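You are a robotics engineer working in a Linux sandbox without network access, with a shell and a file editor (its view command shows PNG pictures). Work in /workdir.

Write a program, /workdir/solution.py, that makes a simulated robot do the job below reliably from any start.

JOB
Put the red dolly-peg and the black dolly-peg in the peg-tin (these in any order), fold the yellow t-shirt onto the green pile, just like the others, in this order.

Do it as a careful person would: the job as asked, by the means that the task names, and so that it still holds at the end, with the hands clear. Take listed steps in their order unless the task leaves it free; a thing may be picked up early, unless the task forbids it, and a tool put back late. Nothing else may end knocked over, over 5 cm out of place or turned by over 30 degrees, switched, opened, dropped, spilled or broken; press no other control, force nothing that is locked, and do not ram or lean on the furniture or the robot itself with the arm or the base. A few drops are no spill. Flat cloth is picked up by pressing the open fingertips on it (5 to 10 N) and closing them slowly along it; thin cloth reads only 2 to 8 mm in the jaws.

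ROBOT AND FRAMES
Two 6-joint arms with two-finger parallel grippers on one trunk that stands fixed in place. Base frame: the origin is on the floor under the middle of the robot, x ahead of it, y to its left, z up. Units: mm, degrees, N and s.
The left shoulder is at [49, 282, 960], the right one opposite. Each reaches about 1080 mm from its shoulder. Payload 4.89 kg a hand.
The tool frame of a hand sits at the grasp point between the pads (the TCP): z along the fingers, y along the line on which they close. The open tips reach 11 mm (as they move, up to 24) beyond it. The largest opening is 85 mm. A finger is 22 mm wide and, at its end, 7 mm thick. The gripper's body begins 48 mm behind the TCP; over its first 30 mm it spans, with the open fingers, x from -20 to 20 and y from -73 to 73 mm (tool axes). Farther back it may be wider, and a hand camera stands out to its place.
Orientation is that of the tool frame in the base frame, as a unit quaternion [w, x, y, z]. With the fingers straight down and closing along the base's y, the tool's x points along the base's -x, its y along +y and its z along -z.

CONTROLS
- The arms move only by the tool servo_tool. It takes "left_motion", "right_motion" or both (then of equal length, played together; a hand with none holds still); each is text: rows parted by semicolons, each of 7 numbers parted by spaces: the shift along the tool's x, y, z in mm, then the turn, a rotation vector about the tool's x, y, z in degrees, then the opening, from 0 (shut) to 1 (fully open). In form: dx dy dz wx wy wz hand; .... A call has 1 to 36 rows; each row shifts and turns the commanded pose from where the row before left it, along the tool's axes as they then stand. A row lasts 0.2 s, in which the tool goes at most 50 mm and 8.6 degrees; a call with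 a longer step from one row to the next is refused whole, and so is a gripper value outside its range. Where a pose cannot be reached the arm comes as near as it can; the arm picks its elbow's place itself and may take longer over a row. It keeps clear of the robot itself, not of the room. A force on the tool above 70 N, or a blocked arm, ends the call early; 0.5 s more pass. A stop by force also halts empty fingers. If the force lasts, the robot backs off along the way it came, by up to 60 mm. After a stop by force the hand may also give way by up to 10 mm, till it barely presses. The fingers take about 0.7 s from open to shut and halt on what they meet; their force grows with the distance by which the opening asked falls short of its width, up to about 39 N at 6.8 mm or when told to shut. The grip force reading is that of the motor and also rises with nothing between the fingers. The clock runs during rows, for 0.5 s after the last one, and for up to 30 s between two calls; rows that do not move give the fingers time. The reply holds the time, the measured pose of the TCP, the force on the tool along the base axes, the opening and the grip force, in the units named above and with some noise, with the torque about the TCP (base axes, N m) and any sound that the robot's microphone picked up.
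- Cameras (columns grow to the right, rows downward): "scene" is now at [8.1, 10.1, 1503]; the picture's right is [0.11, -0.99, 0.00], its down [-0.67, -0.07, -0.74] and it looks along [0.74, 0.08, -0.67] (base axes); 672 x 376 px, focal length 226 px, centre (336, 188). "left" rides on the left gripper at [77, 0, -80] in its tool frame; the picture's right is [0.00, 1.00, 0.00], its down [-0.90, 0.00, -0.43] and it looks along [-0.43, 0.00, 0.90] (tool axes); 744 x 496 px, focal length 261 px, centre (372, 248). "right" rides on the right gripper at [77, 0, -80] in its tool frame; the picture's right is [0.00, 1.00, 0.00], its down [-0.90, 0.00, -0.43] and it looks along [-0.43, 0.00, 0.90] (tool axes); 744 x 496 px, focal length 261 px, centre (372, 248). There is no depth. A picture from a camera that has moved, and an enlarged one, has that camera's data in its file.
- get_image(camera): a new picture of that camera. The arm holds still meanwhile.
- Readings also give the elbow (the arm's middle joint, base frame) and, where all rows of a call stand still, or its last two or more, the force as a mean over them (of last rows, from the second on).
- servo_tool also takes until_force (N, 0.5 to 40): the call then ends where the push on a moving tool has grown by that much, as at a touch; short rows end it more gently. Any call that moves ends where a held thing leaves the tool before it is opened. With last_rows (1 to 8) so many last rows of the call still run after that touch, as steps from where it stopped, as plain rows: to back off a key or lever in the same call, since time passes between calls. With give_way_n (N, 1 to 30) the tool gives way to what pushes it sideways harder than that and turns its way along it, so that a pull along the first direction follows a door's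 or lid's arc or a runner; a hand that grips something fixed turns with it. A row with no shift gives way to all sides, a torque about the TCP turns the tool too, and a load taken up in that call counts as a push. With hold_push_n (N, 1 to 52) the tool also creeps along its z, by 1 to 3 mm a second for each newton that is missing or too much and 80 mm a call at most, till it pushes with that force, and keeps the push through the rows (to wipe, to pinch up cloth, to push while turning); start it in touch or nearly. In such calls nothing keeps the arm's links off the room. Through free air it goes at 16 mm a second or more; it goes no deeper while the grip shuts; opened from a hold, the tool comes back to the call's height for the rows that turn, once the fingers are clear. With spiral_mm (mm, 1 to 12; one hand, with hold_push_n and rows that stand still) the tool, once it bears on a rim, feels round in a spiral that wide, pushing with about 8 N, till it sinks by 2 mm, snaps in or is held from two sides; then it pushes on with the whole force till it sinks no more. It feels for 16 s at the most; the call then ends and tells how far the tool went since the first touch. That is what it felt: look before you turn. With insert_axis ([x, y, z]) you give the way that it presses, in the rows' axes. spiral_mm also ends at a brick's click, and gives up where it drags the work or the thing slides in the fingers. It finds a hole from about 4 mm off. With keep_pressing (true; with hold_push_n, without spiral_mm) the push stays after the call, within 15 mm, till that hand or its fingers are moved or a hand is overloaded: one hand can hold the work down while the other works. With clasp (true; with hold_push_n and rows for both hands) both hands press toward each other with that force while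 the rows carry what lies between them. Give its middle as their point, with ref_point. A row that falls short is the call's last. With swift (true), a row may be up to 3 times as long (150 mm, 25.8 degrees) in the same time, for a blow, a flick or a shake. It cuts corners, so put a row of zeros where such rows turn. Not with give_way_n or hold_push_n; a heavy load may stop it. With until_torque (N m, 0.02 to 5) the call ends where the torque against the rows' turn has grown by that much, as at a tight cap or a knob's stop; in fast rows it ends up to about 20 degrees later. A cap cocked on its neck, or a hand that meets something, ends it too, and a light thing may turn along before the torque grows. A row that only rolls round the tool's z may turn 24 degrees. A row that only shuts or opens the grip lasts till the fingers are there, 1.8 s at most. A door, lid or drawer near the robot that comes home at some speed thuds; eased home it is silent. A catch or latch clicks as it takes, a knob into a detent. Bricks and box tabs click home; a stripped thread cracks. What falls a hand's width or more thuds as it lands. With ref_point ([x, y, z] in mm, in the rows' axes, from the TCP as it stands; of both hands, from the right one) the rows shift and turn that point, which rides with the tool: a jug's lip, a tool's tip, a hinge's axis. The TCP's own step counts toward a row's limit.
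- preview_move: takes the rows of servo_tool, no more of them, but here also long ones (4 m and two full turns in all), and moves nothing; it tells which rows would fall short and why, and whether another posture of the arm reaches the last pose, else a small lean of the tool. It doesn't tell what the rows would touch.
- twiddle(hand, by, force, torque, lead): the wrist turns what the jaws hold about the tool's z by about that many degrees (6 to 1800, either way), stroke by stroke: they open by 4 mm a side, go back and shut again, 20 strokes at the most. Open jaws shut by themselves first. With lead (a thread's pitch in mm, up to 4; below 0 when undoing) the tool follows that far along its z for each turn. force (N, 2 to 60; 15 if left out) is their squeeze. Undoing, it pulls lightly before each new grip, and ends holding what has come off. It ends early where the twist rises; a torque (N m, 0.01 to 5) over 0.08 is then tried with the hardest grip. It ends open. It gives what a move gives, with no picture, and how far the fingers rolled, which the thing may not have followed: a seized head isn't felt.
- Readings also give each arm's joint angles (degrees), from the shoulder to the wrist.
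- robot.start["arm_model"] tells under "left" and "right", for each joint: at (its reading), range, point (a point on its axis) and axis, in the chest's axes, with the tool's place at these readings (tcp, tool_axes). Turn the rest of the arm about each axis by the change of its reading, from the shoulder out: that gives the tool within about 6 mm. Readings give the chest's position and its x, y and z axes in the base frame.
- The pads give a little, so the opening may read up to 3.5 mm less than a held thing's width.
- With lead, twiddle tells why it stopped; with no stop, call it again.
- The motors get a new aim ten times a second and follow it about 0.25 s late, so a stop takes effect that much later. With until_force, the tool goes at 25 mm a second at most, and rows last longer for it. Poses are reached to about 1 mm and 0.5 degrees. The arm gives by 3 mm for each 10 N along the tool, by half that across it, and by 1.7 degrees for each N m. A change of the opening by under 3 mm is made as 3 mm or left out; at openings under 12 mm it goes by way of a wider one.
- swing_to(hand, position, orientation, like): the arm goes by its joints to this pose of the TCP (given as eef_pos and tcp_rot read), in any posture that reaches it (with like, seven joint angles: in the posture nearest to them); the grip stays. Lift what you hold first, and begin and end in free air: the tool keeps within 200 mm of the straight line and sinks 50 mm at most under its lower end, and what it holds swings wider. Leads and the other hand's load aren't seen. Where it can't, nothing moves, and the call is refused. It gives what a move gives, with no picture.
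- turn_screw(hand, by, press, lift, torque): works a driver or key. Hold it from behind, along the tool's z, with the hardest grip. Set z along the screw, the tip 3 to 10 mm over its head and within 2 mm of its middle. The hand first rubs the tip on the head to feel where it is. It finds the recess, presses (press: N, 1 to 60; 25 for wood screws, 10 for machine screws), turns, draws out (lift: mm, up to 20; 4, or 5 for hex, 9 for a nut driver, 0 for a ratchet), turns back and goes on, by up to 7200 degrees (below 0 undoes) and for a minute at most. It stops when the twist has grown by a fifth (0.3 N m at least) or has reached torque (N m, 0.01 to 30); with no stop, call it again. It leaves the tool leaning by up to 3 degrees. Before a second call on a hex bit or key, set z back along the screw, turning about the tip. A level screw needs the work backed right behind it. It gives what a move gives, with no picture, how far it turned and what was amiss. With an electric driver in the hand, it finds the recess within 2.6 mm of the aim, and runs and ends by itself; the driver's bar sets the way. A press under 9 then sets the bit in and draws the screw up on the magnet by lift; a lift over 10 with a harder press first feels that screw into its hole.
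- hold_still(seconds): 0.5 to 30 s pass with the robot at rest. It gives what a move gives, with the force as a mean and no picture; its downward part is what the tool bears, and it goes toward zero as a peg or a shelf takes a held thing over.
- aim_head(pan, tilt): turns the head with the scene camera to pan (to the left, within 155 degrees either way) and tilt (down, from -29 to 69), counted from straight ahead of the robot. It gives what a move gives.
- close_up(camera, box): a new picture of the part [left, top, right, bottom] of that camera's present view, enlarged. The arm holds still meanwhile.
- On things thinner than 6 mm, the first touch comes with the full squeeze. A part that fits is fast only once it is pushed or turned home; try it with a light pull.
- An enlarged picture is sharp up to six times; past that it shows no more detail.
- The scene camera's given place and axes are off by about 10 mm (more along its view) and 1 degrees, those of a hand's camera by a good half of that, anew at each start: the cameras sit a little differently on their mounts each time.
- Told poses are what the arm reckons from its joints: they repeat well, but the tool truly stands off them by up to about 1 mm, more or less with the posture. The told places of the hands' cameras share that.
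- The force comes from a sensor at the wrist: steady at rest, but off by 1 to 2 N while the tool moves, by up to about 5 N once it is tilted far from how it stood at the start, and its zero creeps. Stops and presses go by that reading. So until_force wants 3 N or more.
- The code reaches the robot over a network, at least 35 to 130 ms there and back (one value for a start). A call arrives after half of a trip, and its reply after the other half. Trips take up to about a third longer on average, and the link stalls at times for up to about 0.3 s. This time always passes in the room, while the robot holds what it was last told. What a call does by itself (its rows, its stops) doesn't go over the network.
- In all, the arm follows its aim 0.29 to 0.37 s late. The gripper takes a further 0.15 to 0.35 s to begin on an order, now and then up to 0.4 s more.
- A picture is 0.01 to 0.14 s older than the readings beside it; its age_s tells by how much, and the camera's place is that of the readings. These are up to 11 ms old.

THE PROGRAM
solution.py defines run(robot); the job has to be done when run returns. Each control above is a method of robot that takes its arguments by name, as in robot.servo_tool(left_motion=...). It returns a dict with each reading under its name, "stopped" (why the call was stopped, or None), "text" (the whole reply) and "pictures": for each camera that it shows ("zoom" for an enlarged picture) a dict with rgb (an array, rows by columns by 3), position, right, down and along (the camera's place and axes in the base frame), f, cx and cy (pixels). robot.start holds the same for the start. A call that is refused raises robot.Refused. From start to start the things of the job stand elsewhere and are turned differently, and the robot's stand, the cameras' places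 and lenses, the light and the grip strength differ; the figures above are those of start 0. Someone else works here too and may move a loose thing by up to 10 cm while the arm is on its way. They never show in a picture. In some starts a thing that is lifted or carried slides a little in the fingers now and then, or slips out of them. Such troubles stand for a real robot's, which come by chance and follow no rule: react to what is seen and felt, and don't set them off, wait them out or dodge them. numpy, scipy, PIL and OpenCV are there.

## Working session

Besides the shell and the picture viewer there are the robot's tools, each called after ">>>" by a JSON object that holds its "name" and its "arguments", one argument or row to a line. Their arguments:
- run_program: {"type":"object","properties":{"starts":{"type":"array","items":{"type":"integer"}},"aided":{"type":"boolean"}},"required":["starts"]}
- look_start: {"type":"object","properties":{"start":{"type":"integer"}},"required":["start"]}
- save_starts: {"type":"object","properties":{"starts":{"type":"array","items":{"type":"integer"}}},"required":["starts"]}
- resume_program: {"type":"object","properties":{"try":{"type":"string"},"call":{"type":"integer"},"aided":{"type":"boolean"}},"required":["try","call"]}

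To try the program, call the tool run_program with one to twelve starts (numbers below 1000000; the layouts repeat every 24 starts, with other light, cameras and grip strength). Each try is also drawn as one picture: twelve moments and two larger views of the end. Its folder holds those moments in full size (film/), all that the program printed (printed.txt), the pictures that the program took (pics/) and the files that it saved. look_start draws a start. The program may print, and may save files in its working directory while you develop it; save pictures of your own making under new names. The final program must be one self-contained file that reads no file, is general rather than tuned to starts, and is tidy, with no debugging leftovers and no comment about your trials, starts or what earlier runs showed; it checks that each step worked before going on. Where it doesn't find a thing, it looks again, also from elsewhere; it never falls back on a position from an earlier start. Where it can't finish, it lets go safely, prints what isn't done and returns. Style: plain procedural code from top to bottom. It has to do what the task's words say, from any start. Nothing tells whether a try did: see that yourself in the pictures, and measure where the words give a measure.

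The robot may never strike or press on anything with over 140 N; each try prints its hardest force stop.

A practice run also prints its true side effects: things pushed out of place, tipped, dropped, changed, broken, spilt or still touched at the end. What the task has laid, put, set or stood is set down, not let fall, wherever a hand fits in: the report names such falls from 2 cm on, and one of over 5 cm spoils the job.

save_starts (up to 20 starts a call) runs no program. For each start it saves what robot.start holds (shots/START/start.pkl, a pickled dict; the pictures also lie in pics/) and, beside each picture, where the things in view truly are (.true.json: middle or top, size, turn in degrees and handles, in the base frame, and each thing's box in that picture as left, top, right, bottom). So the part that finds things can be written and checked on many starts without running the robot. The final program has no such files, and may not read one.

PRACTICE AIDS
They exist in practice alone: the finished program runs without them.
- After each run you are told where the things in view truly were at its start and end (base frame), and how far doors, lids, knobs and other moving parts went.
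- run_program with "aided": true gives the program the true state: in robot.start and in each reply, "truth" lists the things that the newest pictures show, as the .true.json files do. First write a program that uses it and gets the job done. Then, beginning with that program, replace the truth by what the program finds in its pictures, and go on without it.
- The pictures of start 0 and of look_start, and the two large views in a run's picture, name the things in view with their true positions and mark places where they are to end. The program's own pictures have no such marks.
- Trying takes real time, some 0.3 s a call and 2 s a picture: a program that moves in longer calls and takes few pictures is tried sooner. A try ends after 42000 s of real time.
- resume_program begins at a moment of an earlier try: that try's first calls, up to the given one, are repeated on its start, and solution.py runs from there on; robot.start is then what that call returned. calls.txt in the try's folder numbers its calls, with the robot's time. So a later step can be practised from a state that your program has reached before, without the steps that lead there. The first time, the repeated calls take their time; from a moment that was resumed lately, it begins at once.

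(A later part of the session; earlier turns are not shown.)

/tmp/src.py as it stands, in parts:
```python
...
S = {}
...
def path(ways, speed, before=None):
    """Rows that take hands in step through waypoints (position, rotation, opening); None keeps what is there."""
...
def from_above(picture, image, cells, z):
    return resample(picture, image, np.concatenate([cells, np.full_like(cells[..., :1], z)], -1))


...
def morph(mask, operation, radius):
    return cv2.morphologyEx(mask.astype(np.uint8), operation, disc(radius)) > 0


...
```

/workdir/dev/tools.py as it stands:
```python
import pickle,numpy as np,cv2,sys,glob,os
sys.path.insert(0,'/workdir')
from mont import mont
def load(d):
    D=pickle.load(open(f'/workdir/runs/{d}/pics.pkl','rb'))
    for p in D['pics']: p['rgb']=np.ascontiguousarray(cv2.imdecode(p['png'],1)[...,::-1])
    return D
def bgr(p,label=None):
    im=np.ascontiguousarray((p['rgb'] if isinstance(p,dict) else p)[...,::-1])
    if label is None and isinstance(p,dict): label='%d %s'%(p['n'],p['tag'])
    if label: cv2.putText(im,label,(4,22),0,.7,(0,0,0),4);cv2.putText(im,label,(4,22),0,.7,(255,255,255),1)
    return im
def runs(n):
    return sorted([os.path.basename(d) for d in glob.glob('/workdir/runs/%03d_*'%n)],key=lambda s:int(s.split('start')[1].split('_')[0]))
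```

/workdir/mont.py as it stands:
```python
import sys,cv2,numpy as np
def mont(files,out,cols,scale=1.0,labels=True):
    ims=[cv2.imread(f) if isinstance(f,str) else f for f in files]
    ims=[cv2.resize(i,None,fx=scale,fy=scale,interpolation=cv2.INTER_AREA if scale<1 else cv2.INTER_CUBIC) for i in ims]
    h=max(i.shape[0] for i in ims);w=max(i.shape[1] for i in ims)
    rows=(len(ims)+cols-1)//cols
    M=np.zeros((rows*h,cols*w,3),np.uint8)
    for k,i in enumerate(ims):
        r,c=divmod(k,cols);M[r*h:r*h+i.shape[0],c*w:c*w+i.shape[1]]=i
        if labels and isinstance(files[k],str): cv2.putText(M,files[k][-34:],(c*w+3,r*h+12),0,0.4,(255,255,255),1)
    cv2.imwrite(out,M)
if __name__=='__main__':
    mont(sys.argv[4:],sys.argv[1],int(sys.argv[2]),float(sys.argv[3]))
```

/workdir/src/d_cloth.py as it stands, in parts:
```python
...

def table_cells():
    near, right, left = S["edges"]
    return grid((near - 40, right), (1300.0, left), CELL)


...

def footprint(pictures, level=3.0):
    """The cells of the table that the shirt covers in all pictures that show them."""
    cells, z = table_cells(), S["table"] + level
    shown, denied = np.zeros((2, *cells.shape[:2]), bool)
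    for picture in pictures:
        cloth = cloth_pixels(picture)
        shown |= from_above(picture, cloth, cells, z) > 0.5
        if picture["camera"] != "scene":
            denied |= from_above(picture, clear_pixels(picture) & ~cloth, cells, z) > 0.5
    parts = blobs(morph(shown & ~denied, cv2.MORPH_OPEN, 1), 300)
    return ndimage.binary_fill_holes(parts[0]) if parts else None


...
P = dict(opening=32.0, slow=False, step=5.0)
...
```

View /workdir/v/a.png

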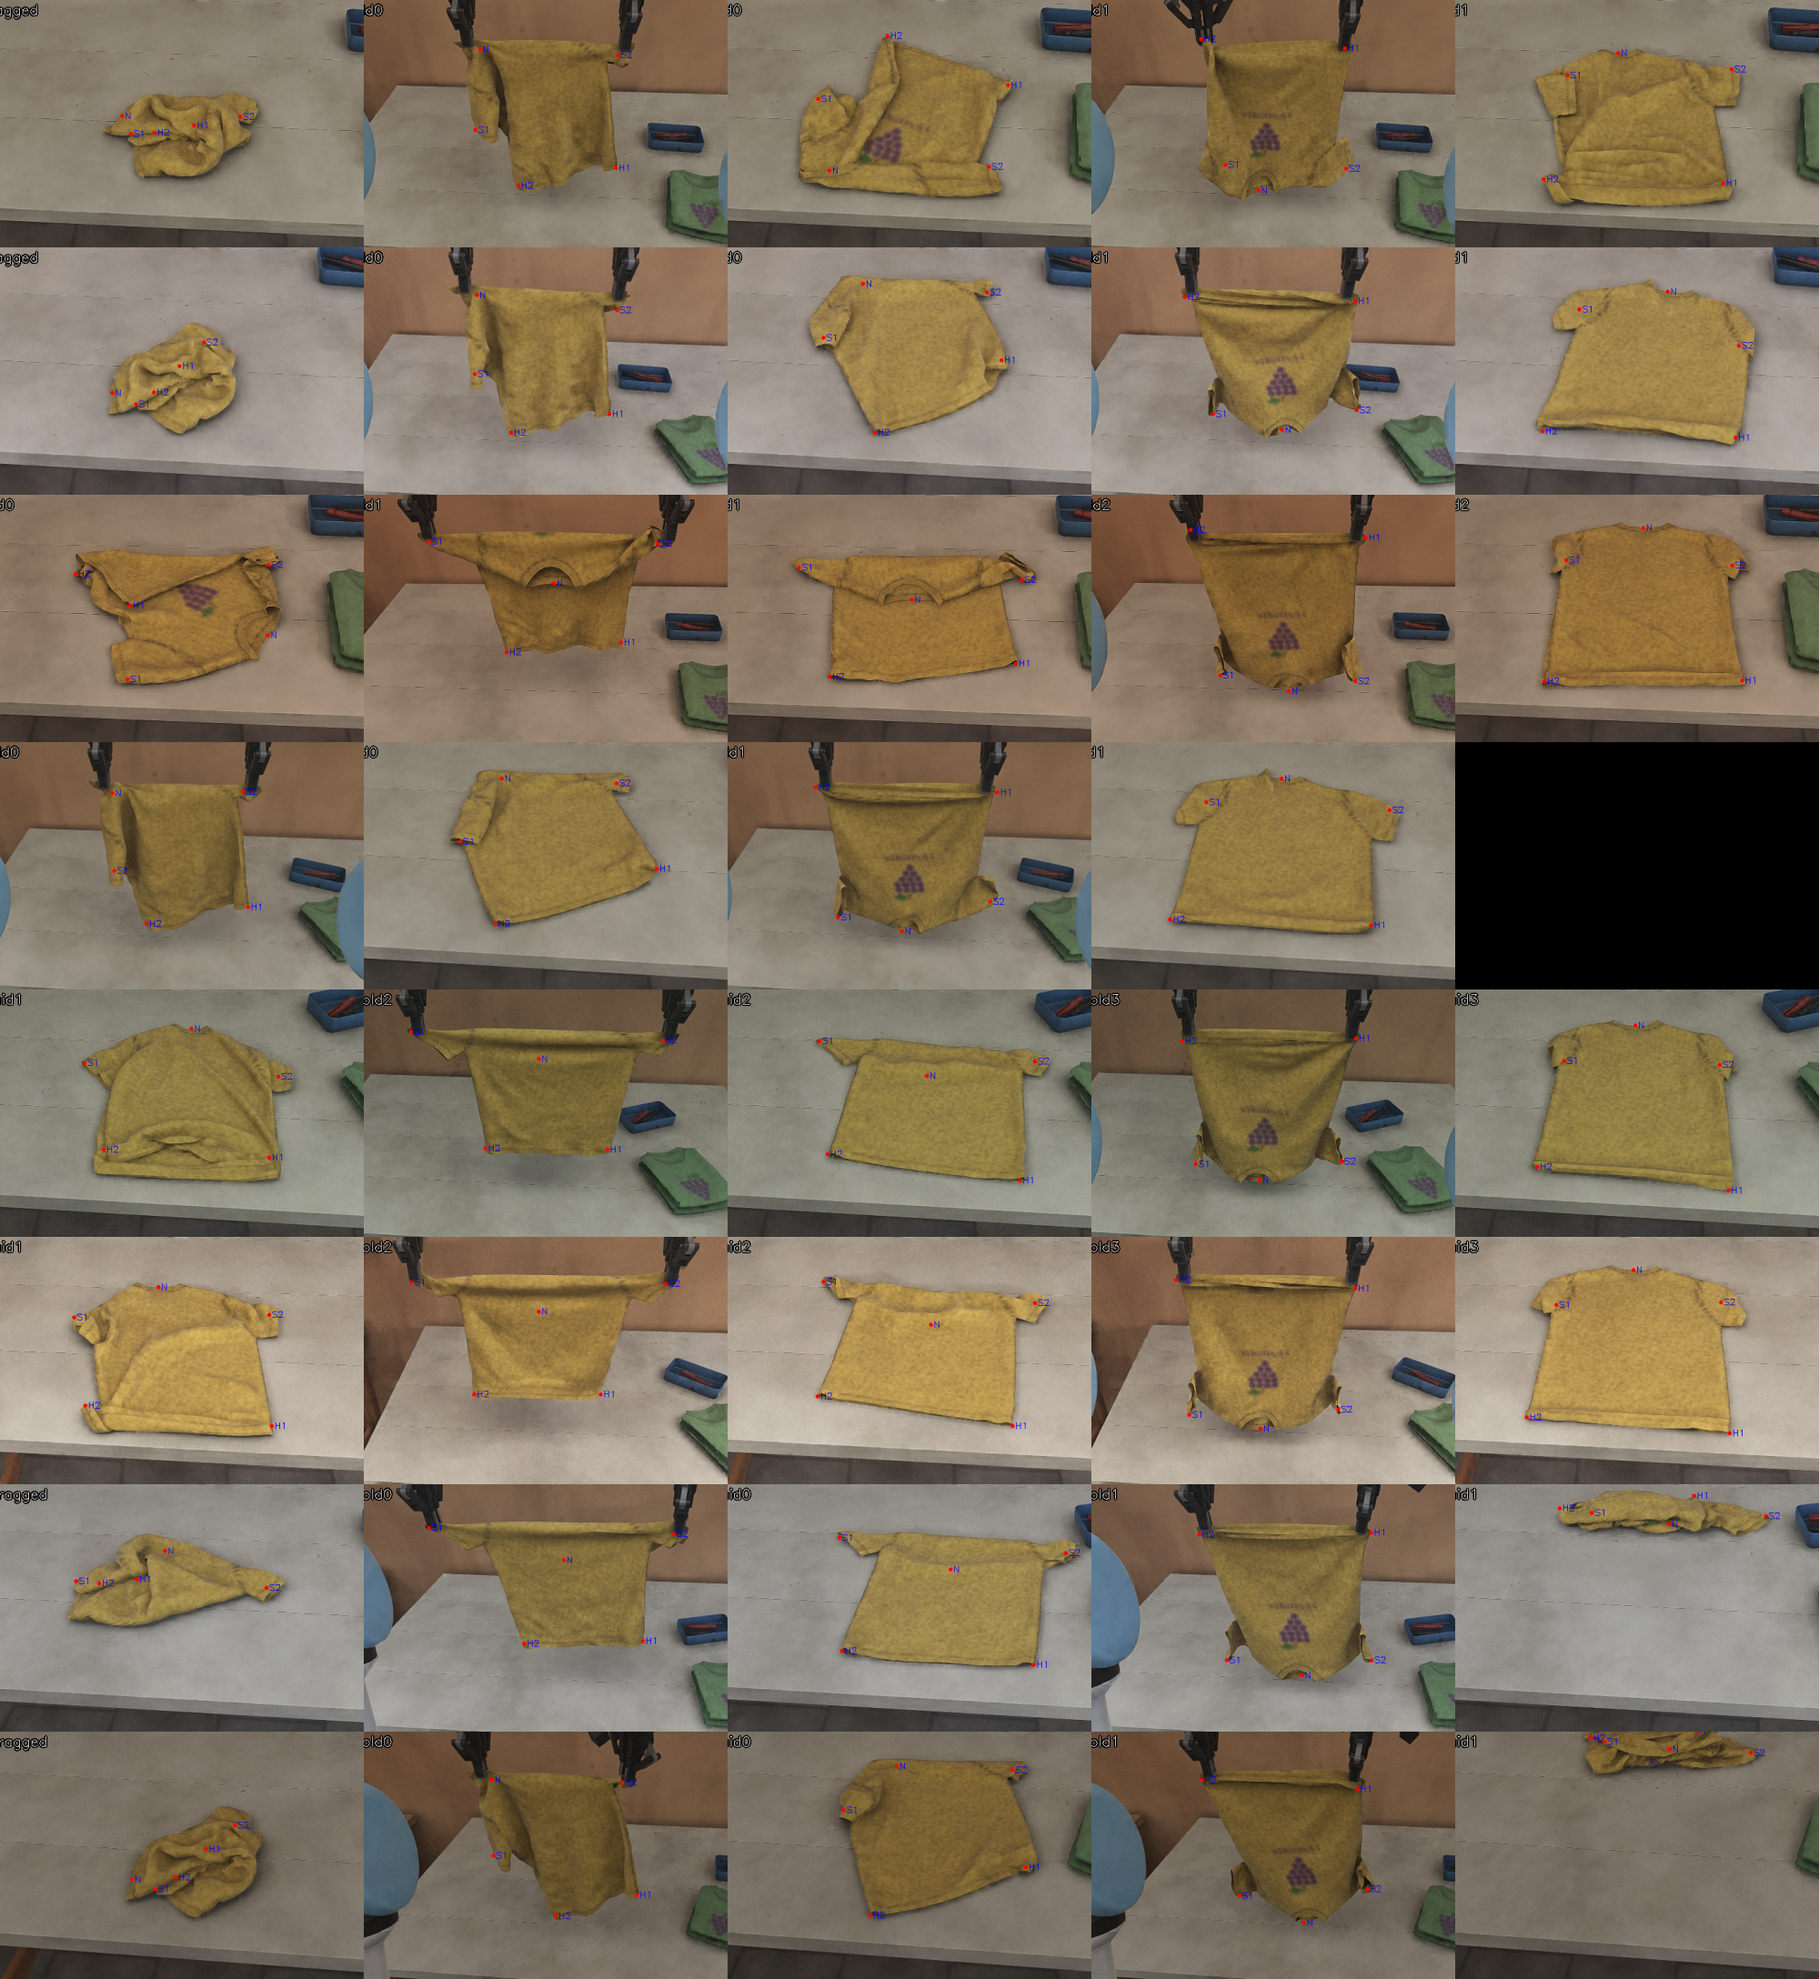

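```bash
cd /workdir && sed -n '/== hold1/,$p' runs/008_start19/log.txt | cut -c1-420 | grep -v "get_image\|close_up"; echo; sed -n '/== hold1/,$p' runs/008_start20/log.txt | grep -A1 "lay \[" | cut -c1-520; echo; sed -n '/== heap/,$p' runs/008_start5/log.txt | cut -c1-230 | grep -v "get_image\|close_up"
```

```text
   == hold1
   seen ['H1', 'H2', 'S1', 'S2'] pair ('H1', 'H2') cost 139.8 {'right': ([array([678.35290263,  31.23227204])], np.float64(89.28479780993308), np.float64(0.0)), 'left': ([array([681.74053324, 302.60567966])], np.float64(89.28479780993308), np.float64(0.0))}
#99 t=168.1 real 8 rows 7 {'swift': True} l [682.4, 304.1, 847.4] F[0.0, -0.4, 0.3] w31.8 g0 r [679.5, 30.6, 848.5] F[0.6, -0.5, 0.5] w31.8 g0 
#100 t=176.4 real 266 rows 10  l [683.7, 305.2, 766.5] F[-0.3, 0.0, 8.7] w4.1 g5 r [679.3, 31.1, 765.9] F[-0.6, -0.7, 4.7] w4.4 g3 
#103 t=179.3 real 89 rows 10 {'swift': True} l [719.1, 350.2, 1233.1] F[-0.1, -0.4, -0.9] w2.2 g32 r [714.6, 78.0, 1240.4] F[0.4, -0.5, -0.3] w3.0 g32 
#105 t=181.2 real 44 rows 27 {'until_force': 3.5} l [719.6, 368.9, 1233.5] F[-0.4, -3.1, -0.6] w2.2 g32 r [715.3, 59.9, 1238.8] F[0.5, 2.2, 0.0] w3.0 g32 stopped in row 6 (left hand): the force on the tool changed by as much as was asked; the c
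   apart 300.5 length 402.6
   purple 512
   lay [640.0, 187.1] 180.0 300.5 402.6
#107 t=184.1 real 71 rows 29  l [1045.8, 340.8, 1198.7] F[-0.7, -2.9, 0.7] w2.2 g32 r [1008.1, 29.8, 1226.5] F[0.0, 1.6, -0.6] w3.0 g32  | right hand out of reach, approached as far as the arm can: row 8 (row 8: joint 3 at its end (1 is at the shoulder); short by 35.0 mm and 6.0 degrees)
   == laid1
#108 t=187.2 real 52 rows 10 {'swift': True} l [539.1, 610.9, 1133.0] F[0.2, -0.3, -0.3] w28.5 g0 r [537.4, -608.9, 1132.3] F[0.5, 0.1, 0.5] w27.8 g0 
#110 t=190.0 real 8 rows 10 {'swift': True} l [729.5, 337.9, 1131.1] F[-0.5, 0.0, 0.3] w85.1 g0 r [729.8, 37.7, 1130.4] F[0.1, -0.7, 0.0] w85.1 g0 
   == hold2

   lay [650.0, 170.3] 180.0 286.4 392.3
#95 t=165.7 real 60 rows 29  l [1050.0, 316.4, 1190.2] F[1.5, -1.8, -0.1] w1.9 g30 r [1017.2, 22.4, 1216.6] F[-4.4, 0.8, 2.0] w2.7 g30  | right hand out of reach, approached as far as the arm can: row 8 (row 8: joint 3 at its end (1 is at the shoulder); short by 31.0 mm and 5.0 degrees)

   == heap
#69 t=102.5 real 6 rows 1  l [539.4, 610.5, 1129.9] F[-0.2, -0.2, -0.2] w85.1 g0 r [539.6, -608.2, 1130.9] F[-0.1, 0.1, -0.1] w85.1 g0 
#71 t=105.5 real 10 rows 10 {'swift': True} l [729.4, 373.2, 1129.3] F[0.0, -0.1, 0.5] w85.1 g0 r [730.2, 73.9, 1130.9] F[1.1, -0.1, 1.4] w85.1 g0 
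   == hold0
   seen ['S2'] pair None cost 163.5 {'right': ([array([795.5472396 , 114.67653605])], np.float64(93.9736982372832), np.float64(0.0)), 'left': ([array([780.34506121, 333.52145747])], np.float64(93.9736982372832), np.float64(0.0))}
#74 t=108.0 real 9 rows 7 {'swift': True} l [778.6, 333.4, 847.5] F[-0.3, 0.1, 1.2] w31.9 g0 r [796.2, 115.9, 849.9] F[0.6, 0.3, 1.2] w31.9 g0 
#75 t=116.9 real 435 rows 10  l [779.4, 333.9, 766.9] F[-0.5, -0.3, 8.1] w4.8 g10 r [796.2, 116.2, 767.1] F[-1.0, -0.4, 6.7] w7.3 g13 
#78 t=119.8 real 128 rows 10 {'swift': True} l [717.9, 108.2, 1234.3] F[-0.1, 0.1, -0.2] w4.5 g9 r [719.0, -107.5, 1235.2] F[0.2, 0.3, -0.2] w6.7 g10 
#80 t=123.7 real 167 rows 36 {'until_force': 3.5} l [719.8, 141.0, 1232.8] F[-0.3, -2.1, -0.1] w4.5 g10 r [720.6, -140.2, 1234.2] F[0.7, 2.8, -0.2] w6.7 g11 stopped in row 16 (left hand): the force on the tool changed by as much a
   apart 276.2 length 379.3
   purple 0
   lay [1020.0, 0.0] 0.0 276.2 379.3
#82 t=129.1 real 208 rows 20  l [1011.0, 142.2, 846.5] F[-0.3, -0.4, -0.2] w27.7 g0 r [1011.0, -141.9, 846.2] F[2.1, 1.2, 0.8] w27.7 g0 
   == laid0
#83 t=132.1 real 13 rows 10 {'swift': True} l [539.2, 610.2, 1130.7] F[0.0, -0.6, 0.0] w27.7 g0 r [537.7, -609.0, 1129.4] F[1.7, -0.3, 0.0] w27.7 g0 
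#85 t=134.7 real 9 rows 8 {'swift': True} l [729.4, 150.1, 1129.4] F[-0.1, -0.3, -0.3] w85.1 g0 r [729.8, -150.3, 1130.0] F[1.8, 0.4, 0.9] w84.8 g0 
   == hold1
   seen ['H1', 'H2', 'S1', 'S2'] pair ('H1', 'H2') cost 146.0 {'right': ([array([ 781.91864446, -168.7878283 ])], np.float64(-62.78638898822942), np.float64(0.0)), 'left': ([array([660.08103342,  68.14406118])], np.float64(-62.786
#88 t=137.1 real 9 rows 6 {'swift': True} l [659.7, 69.5, 848.3] F[0.0, -0.3, 0.5] w31.6 g0 r [781.9, -169.8, 848.0] F[0.2, 0.1, 0.4] w31.6 g0 
#89 t=145.8 real 316 rows 10  l [660.8, 69.4, 766.4] F[-1.1, 0.4, 7.5] w3.9 g4 r [782.1, -169.2, 765.4] F[0.8, -0.2, 4.5] w4.5 g39 
#92 t=148.7 real 104 rows 9 {'swift': True} l [720.0, 131.6, 1233.6] F[-0.1, -0.5, -0.5] w2.5 g39 r [719.6, -131.7, 1233.4] F[1.1, -0.4, -0.6] w3.9 g39 
#94 t=151.7 real 88 rows 36 {'until_force': 3.5} l [719.8, 153.8, 1234.6] F[0.0, -2.5, -0.1] w2.5 g39 r [718.7, -152.5, 1234.0] F[0.8, 2.4, -0.3] w3.9 g39 stopped in row 11 (right hand): the force on the tool changed by as much as
   apart 301.4 length 379.9
   purple 470
   lay [650.0, 0.0] 180.0 301.4 379.9
#96 t=158.5 real 217 rows 26  l [650.1, 151.3, 839.6] F[0.1, -0.3, 0.2] w28.3 g0 r [651.6, -151.9, 839.0] F[1.2, -0.2, -0.4] w27.7 g0 
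   == laid1
#97 t=160.8 real 7 rows 8 {'swift': True} l [541.0, 610.1, 1128.2] F[0.5, -0.1, 0.5] w28.3 g0 r [542.7, -611.0, 1129.3] F[0.6, 0.0, -0.2] w27.7 g0 
#99 t=163.4 real 8 rows 8 {'swift': True} l [729.6, 149.8, 1129.0] F[-0.2, -0.5, 0.1] w85.1 g0 r [731.3, -150.7, 1129.1] F[1.4, 0.2, 0.9] w85.1 g0 
   == hold2
```

```bash
cd /workdir && cat > dev/t8b.py <<'E'
import sys; sys.path.insert(0,'dev')
from tools import *
G={}; exec(''.join(open(f).read() for f in sorted(glob.glob('src/*.py'))),G); S=G['S']
def setup(p,r=None):
    S.update(mount=p['mount'],white=p['white'],table=740.0)
    if r:
        l=[l for l in open(f'runs/{r}/log.txt') if 'edges' in l][0]
        import re; v=[np.array(eval(x)) for x in re.findall(r'\[[^\]]*\]',l)[:3]]; S.update(edges=tuple(v[0]),tin=v[1],pile=v[2])
def top(p,low,high,z=743.,step=1.0,truth=True):
    cells=G['grid'](low,high,step); im=np.clip(G['from_above'](p,p['rgb'],cells,z)*150/S['white'][p['camera']],0,255).astype(np.uint8)[::-1,::-1,::-1].copy()
    t=[t for t in p['truth'] or [] if 'yellow' in t['name']]
    if t and truth:
        for c in t[0]['own_corners']+[t[0]['neck']]: cv2.circle(im,(int((high[1]-c[1])/step),int((high[0]-c[0])/step)),3,(0,0,255),-1)
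    return im
if __name__=='__main__':
    ims=[]
    for r in ('008_start3','008_start5','008_start13'):
        D=load(r); ps=[p for p in D['pics'] if p['camera']!='scene'][-2:]
        for p in ps: setup(p); ims.append(top(p,(580,-270),(1100,290)))
        p=[p for p in D['pics'] if p['tag'].startswith('hold') and p['camera']=='left'][-1]; ims.append(bgr(p)[:,92:652])
    mont(ims,'v/a.png',3)
E
python3 dev/t8b.py
```

```text
(no output)
```

View /workdir/v/a.png

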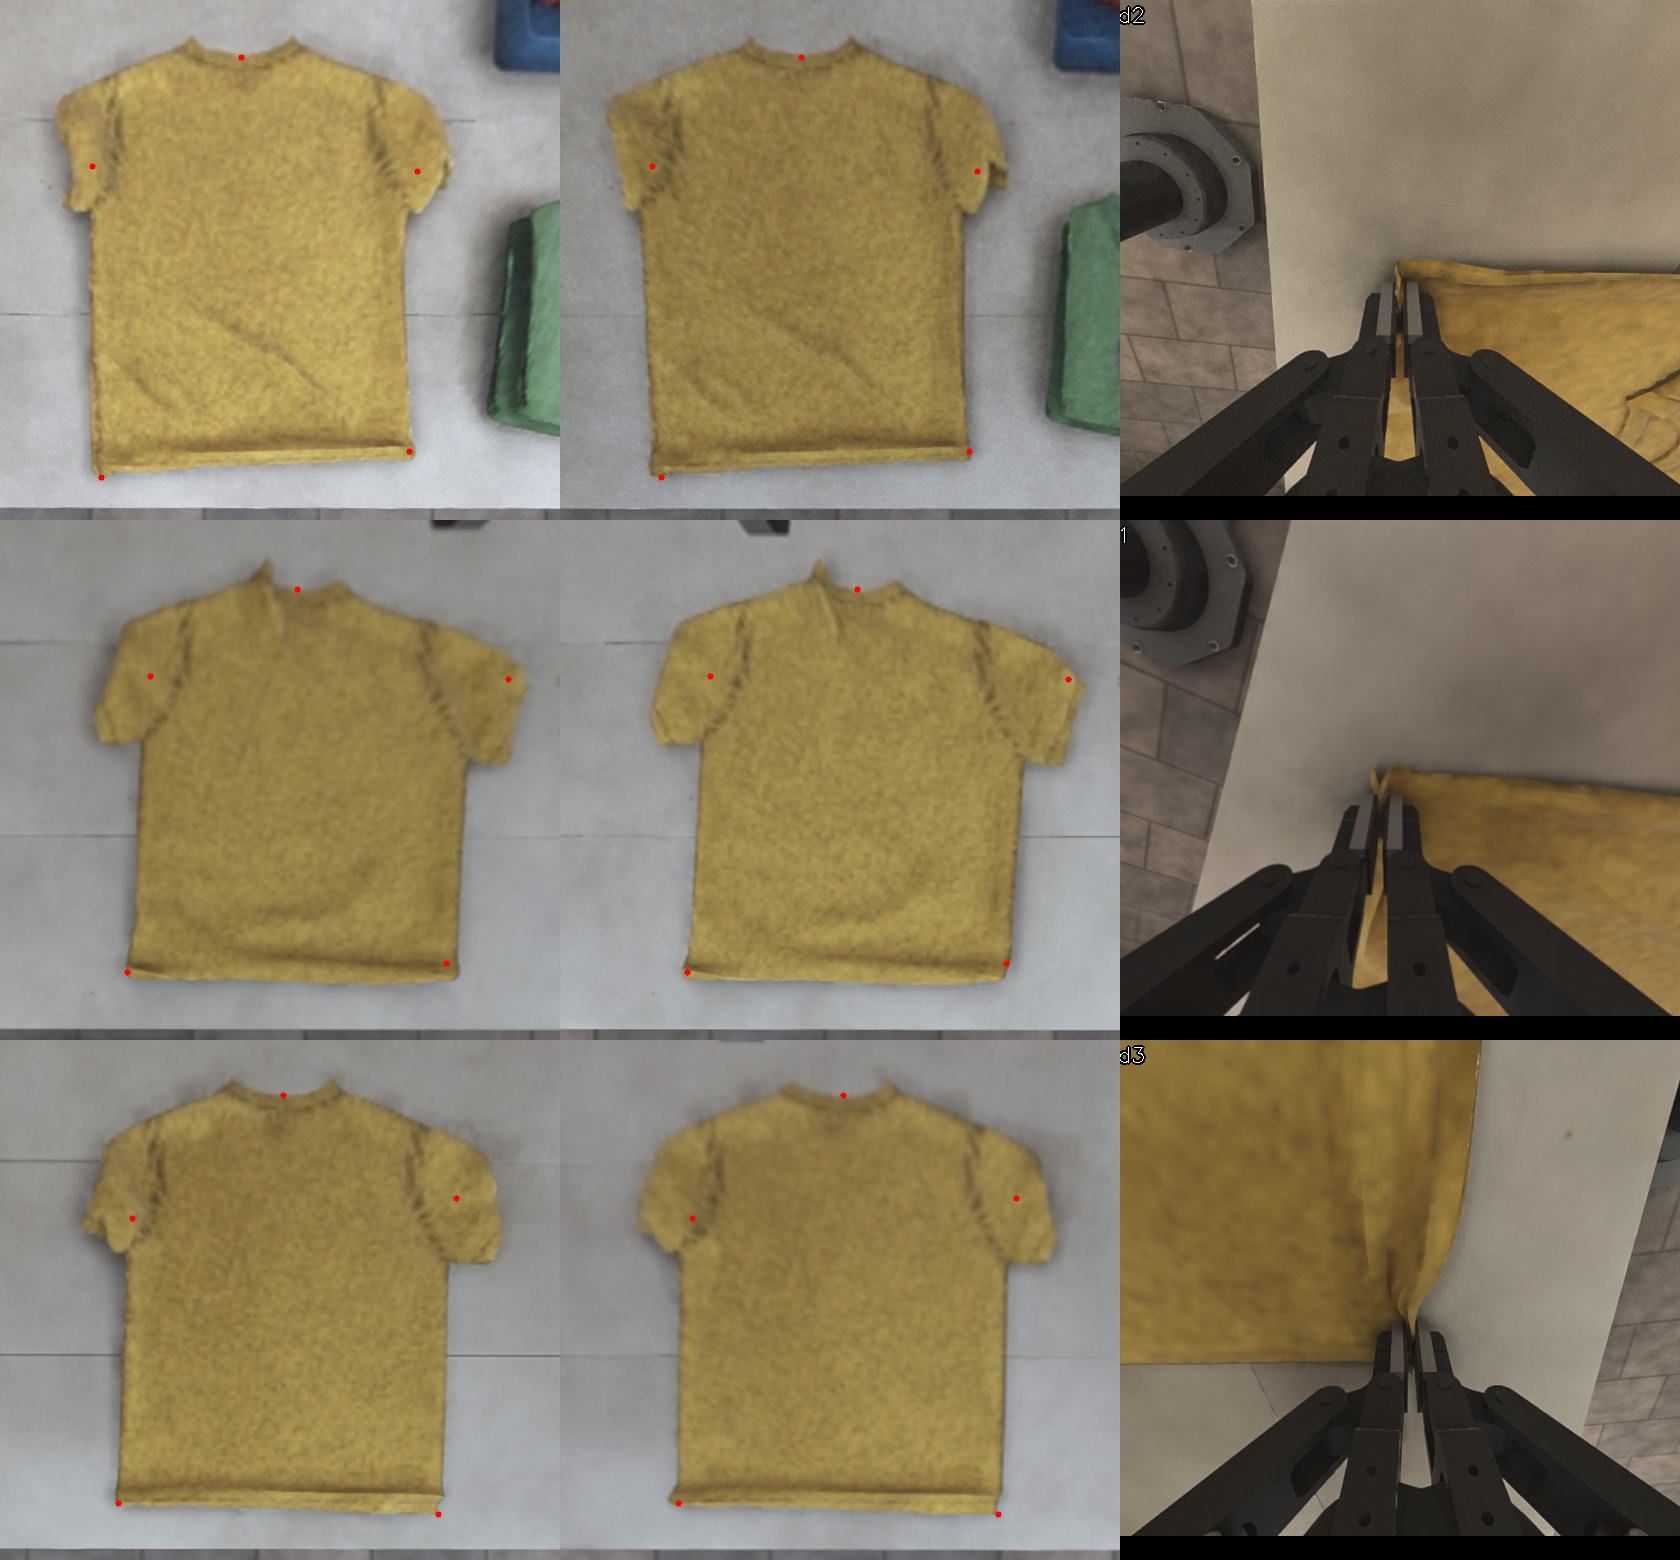

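```bash
cd /workdir && cat >> src/d_cloth.py <<'E'


def heights(pictures, cells, mask, base=0.0):
    """The height of the cloth over each cell, from where its weave matches in two pictures."""
    shades = [np.log(cv2.GaussianBlur(p["rgb"].astype(np.float32), (0, 0), 0.6)[..., :2].mean(2) + 6.0) for p in pictures]
    levels = base + np.arange(-4.0, 70.0, 2.0)
    weight = morph(mask, cv2.MORPH_ERODE, 1).astype(np.float32)
    scores = []
    for level in levels:
        seen = [from_above(p, shade, cells, S["table"] + level) for p, shade in zip(pictures, shades)]
        a, b = (np.clip(s - cv2.GaussianBlur(s, (0, 0), 2.5), -0.05, 0.05) * weight for s in seen)
        ab, aa, bb = (cv2.GaussianBlur(v, (0, 0), 4.0) for v in (a * b, a * a, b * b))
        scores.append(ab / np.sqrt(aa * bb + 1e-12) - 0.001 * level)
    return ndimage.median_filter(levels[np.argmax(scores, 0)], 5) * mask
E
cat > dev/t8c.py <<'E'
from t8b import *
import time
def states(N):
    for r in runs(N):
        D=load(r); P=D['pics']
        for a,b in zip(P,P[1:]):
            if a['camera']=='left' and b['camera']=='right' and a['tag'] and not a['tag'].startswith('hold'): yield r,a,b
if __name__=='__main__':
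  ims=[]
  for r,a,b in states(8):
    if not a['tag'].startswith('laid') or r[9:] in('19','20') and a['tag']=='laid1': continue
    setup(a,r); m=G['footprint']([a,b]); cells=G['table_cells'](); c=cells[m].mean(0)
    low,high=(570,c[1]-290),(1090,c[1]+290); i=(cells[:,0,0]>=low[0])&(cells[:,0,0]<high[0]); j=(cells[0,:,1]>=low[1])&(cells[0,:,1]<high[1])
    cc=cells[i][:,j]; mm=m[i][:,j]; t=time.time(); h=G['heights']([a,b],cc,mm); t=time.time()-t
    im=top(a,low,high,step=2.0); hm=cv2.applyColorMap(np.clip(h*6+10,0,255).astype(np.uint8),cv2.COLORMAP_TURBO); hm[~mm]=0
    cv2.putText(im,r[9:]+a['tag'],(3,12),0,.45,(0,0,0)); ims+=[im,hm[::-1,::-1]]
  print(t,len(ims)); mont(ims[:36],'v/a.png',6)
E
python3 dev/t8c.py; grep -h "rows 14 " runs/008_start{0,3,12,13}/log.txt | cut -c1-170 | grep " l \["
```

```text
0.2512030601501465 38
#65 t=95.0 real 338 rows 14  l [839.4, 326.7, 777.6] F[-0.7, -1.6, 25.9] w6.4 g16 
#73 t=110.4 real 166 rows 14  l [762.0, 178.1, 767.4] F[-1.3, -2.1, 9.0] w3.9 g13 r [830.5, -44.0, 768.0] F[-0.9, -0.2, 9.4] w3.9 g11 
#87 t=134.5 real 133 rows 14  l [987.2, 54.5, 768.7] F[-0.1, -1.7, 4.6] w3.9 g12 r [885.8, -161.0, 766.4] F[-0.4, -0.4, 5.2] w4.5 g39 
#75 t=116.3 real 217 rows 14  l [873.1, 399.4, 768.7] F[-0.2, -0.6, 7.3] w6.7 g9 
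#83 t=133.3 real 149 rows 14  l [733.8, 314.0, 767.5] F[1.7, 0.4, 7.6] w7.2 g6 r [836.1, 4.8, 767.5] F[-0.7, 0.3, 3.7] w5.3 g21 
#97 t=159.7 real 190 rows 14  l [650.1, 132.9, 767.3] F[0.4, -1.3, 5.9] w4.3 g21 r [942.3, -105.6, 770.9] F[1.2, 0.2, 7.3] w7.2 g9 
#111 t=184.2 real 83 rows 14  l [655.1, 188.8, 766.3] F[0.1, 0.0, 8.7] w3.1 g21 r [697.4, -73.5, 767.2] F[0.7, 1.7, 7.2] w4.1 g21 
#78 t=118.5 real 301 rows 14  l [873.2, 301.8, 777.9] F[0.0, -1.6, 18.5] w7.9 g8 
#86 t=134.0 real 190 rows 14  l [741.3, 131.0, 767.2] F[-0.5, 0.4, 7.1] w4.3 g11 r [838.8, -69.7, 768.5] F[-1.2, -0.9, 10.0] w5.9 g12 
#100 t=158.1 real 127 rows 14  l [984.4, 61.0, 768.6] F[0.4, 0.2, 2.6] w2.3 g6 r [869.2, -164.5, 768.0] F[0.8, -0.8, 4.7] w4.3 g10 
#114 t=183.4 real 106 rows 14  l [904.0, 174.5, 766.8] F[-0.4, 1.0, 3.0] w3.6 g8 r [900.5, -182.8, 767.7] F[-0.9, -0.8, 7.9] w4.3 g34 
#128 t=209.4 real 92 rows 14  l [688.7, 114.3, 766.1] F[0.4, -0.3, 8.5] w4.9 g11 r [663.1, -163.2, 766.4] F[0.8, -0.1, 6.3] w5.2 g4 
#65 t=90.8 real 297 rows 14  l [853.0, 238.8, 767.4] F[-0.4, -0.2, 5.0] w3.7 g35 r [876.2, 16.0, 768.7] F[-1.1, 0.3, 6.1] w5.2 g8 
#79 t=118.3 real 119 rows 14  l [983.8, 77.4, 768.2] F[-1.2, -0.4, 5.5] w4.1 g12 r [901.6, -151.0, 766.7] F[0.0, 1.5, 4.4] w3.7 g35 
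#93 t=143.4 real 139 rows 14  l [862.3, 185.8, 769.5] F[-1.7, -1.2, 10.6] w4.1 g12 r [908.3, -167.5, 767.3] F[-0.9, -0.4, 3.8] w4.1 g34 
#107 t=172.4 real 98 rows 14  l [694.3, 129.2, 766.3] F[0.8, 0.0, 6.2] w4.1 g35 r [662.9, -154.1, 766.8] F[1.0, 0.4, 7.0] w4.1 g12 
```

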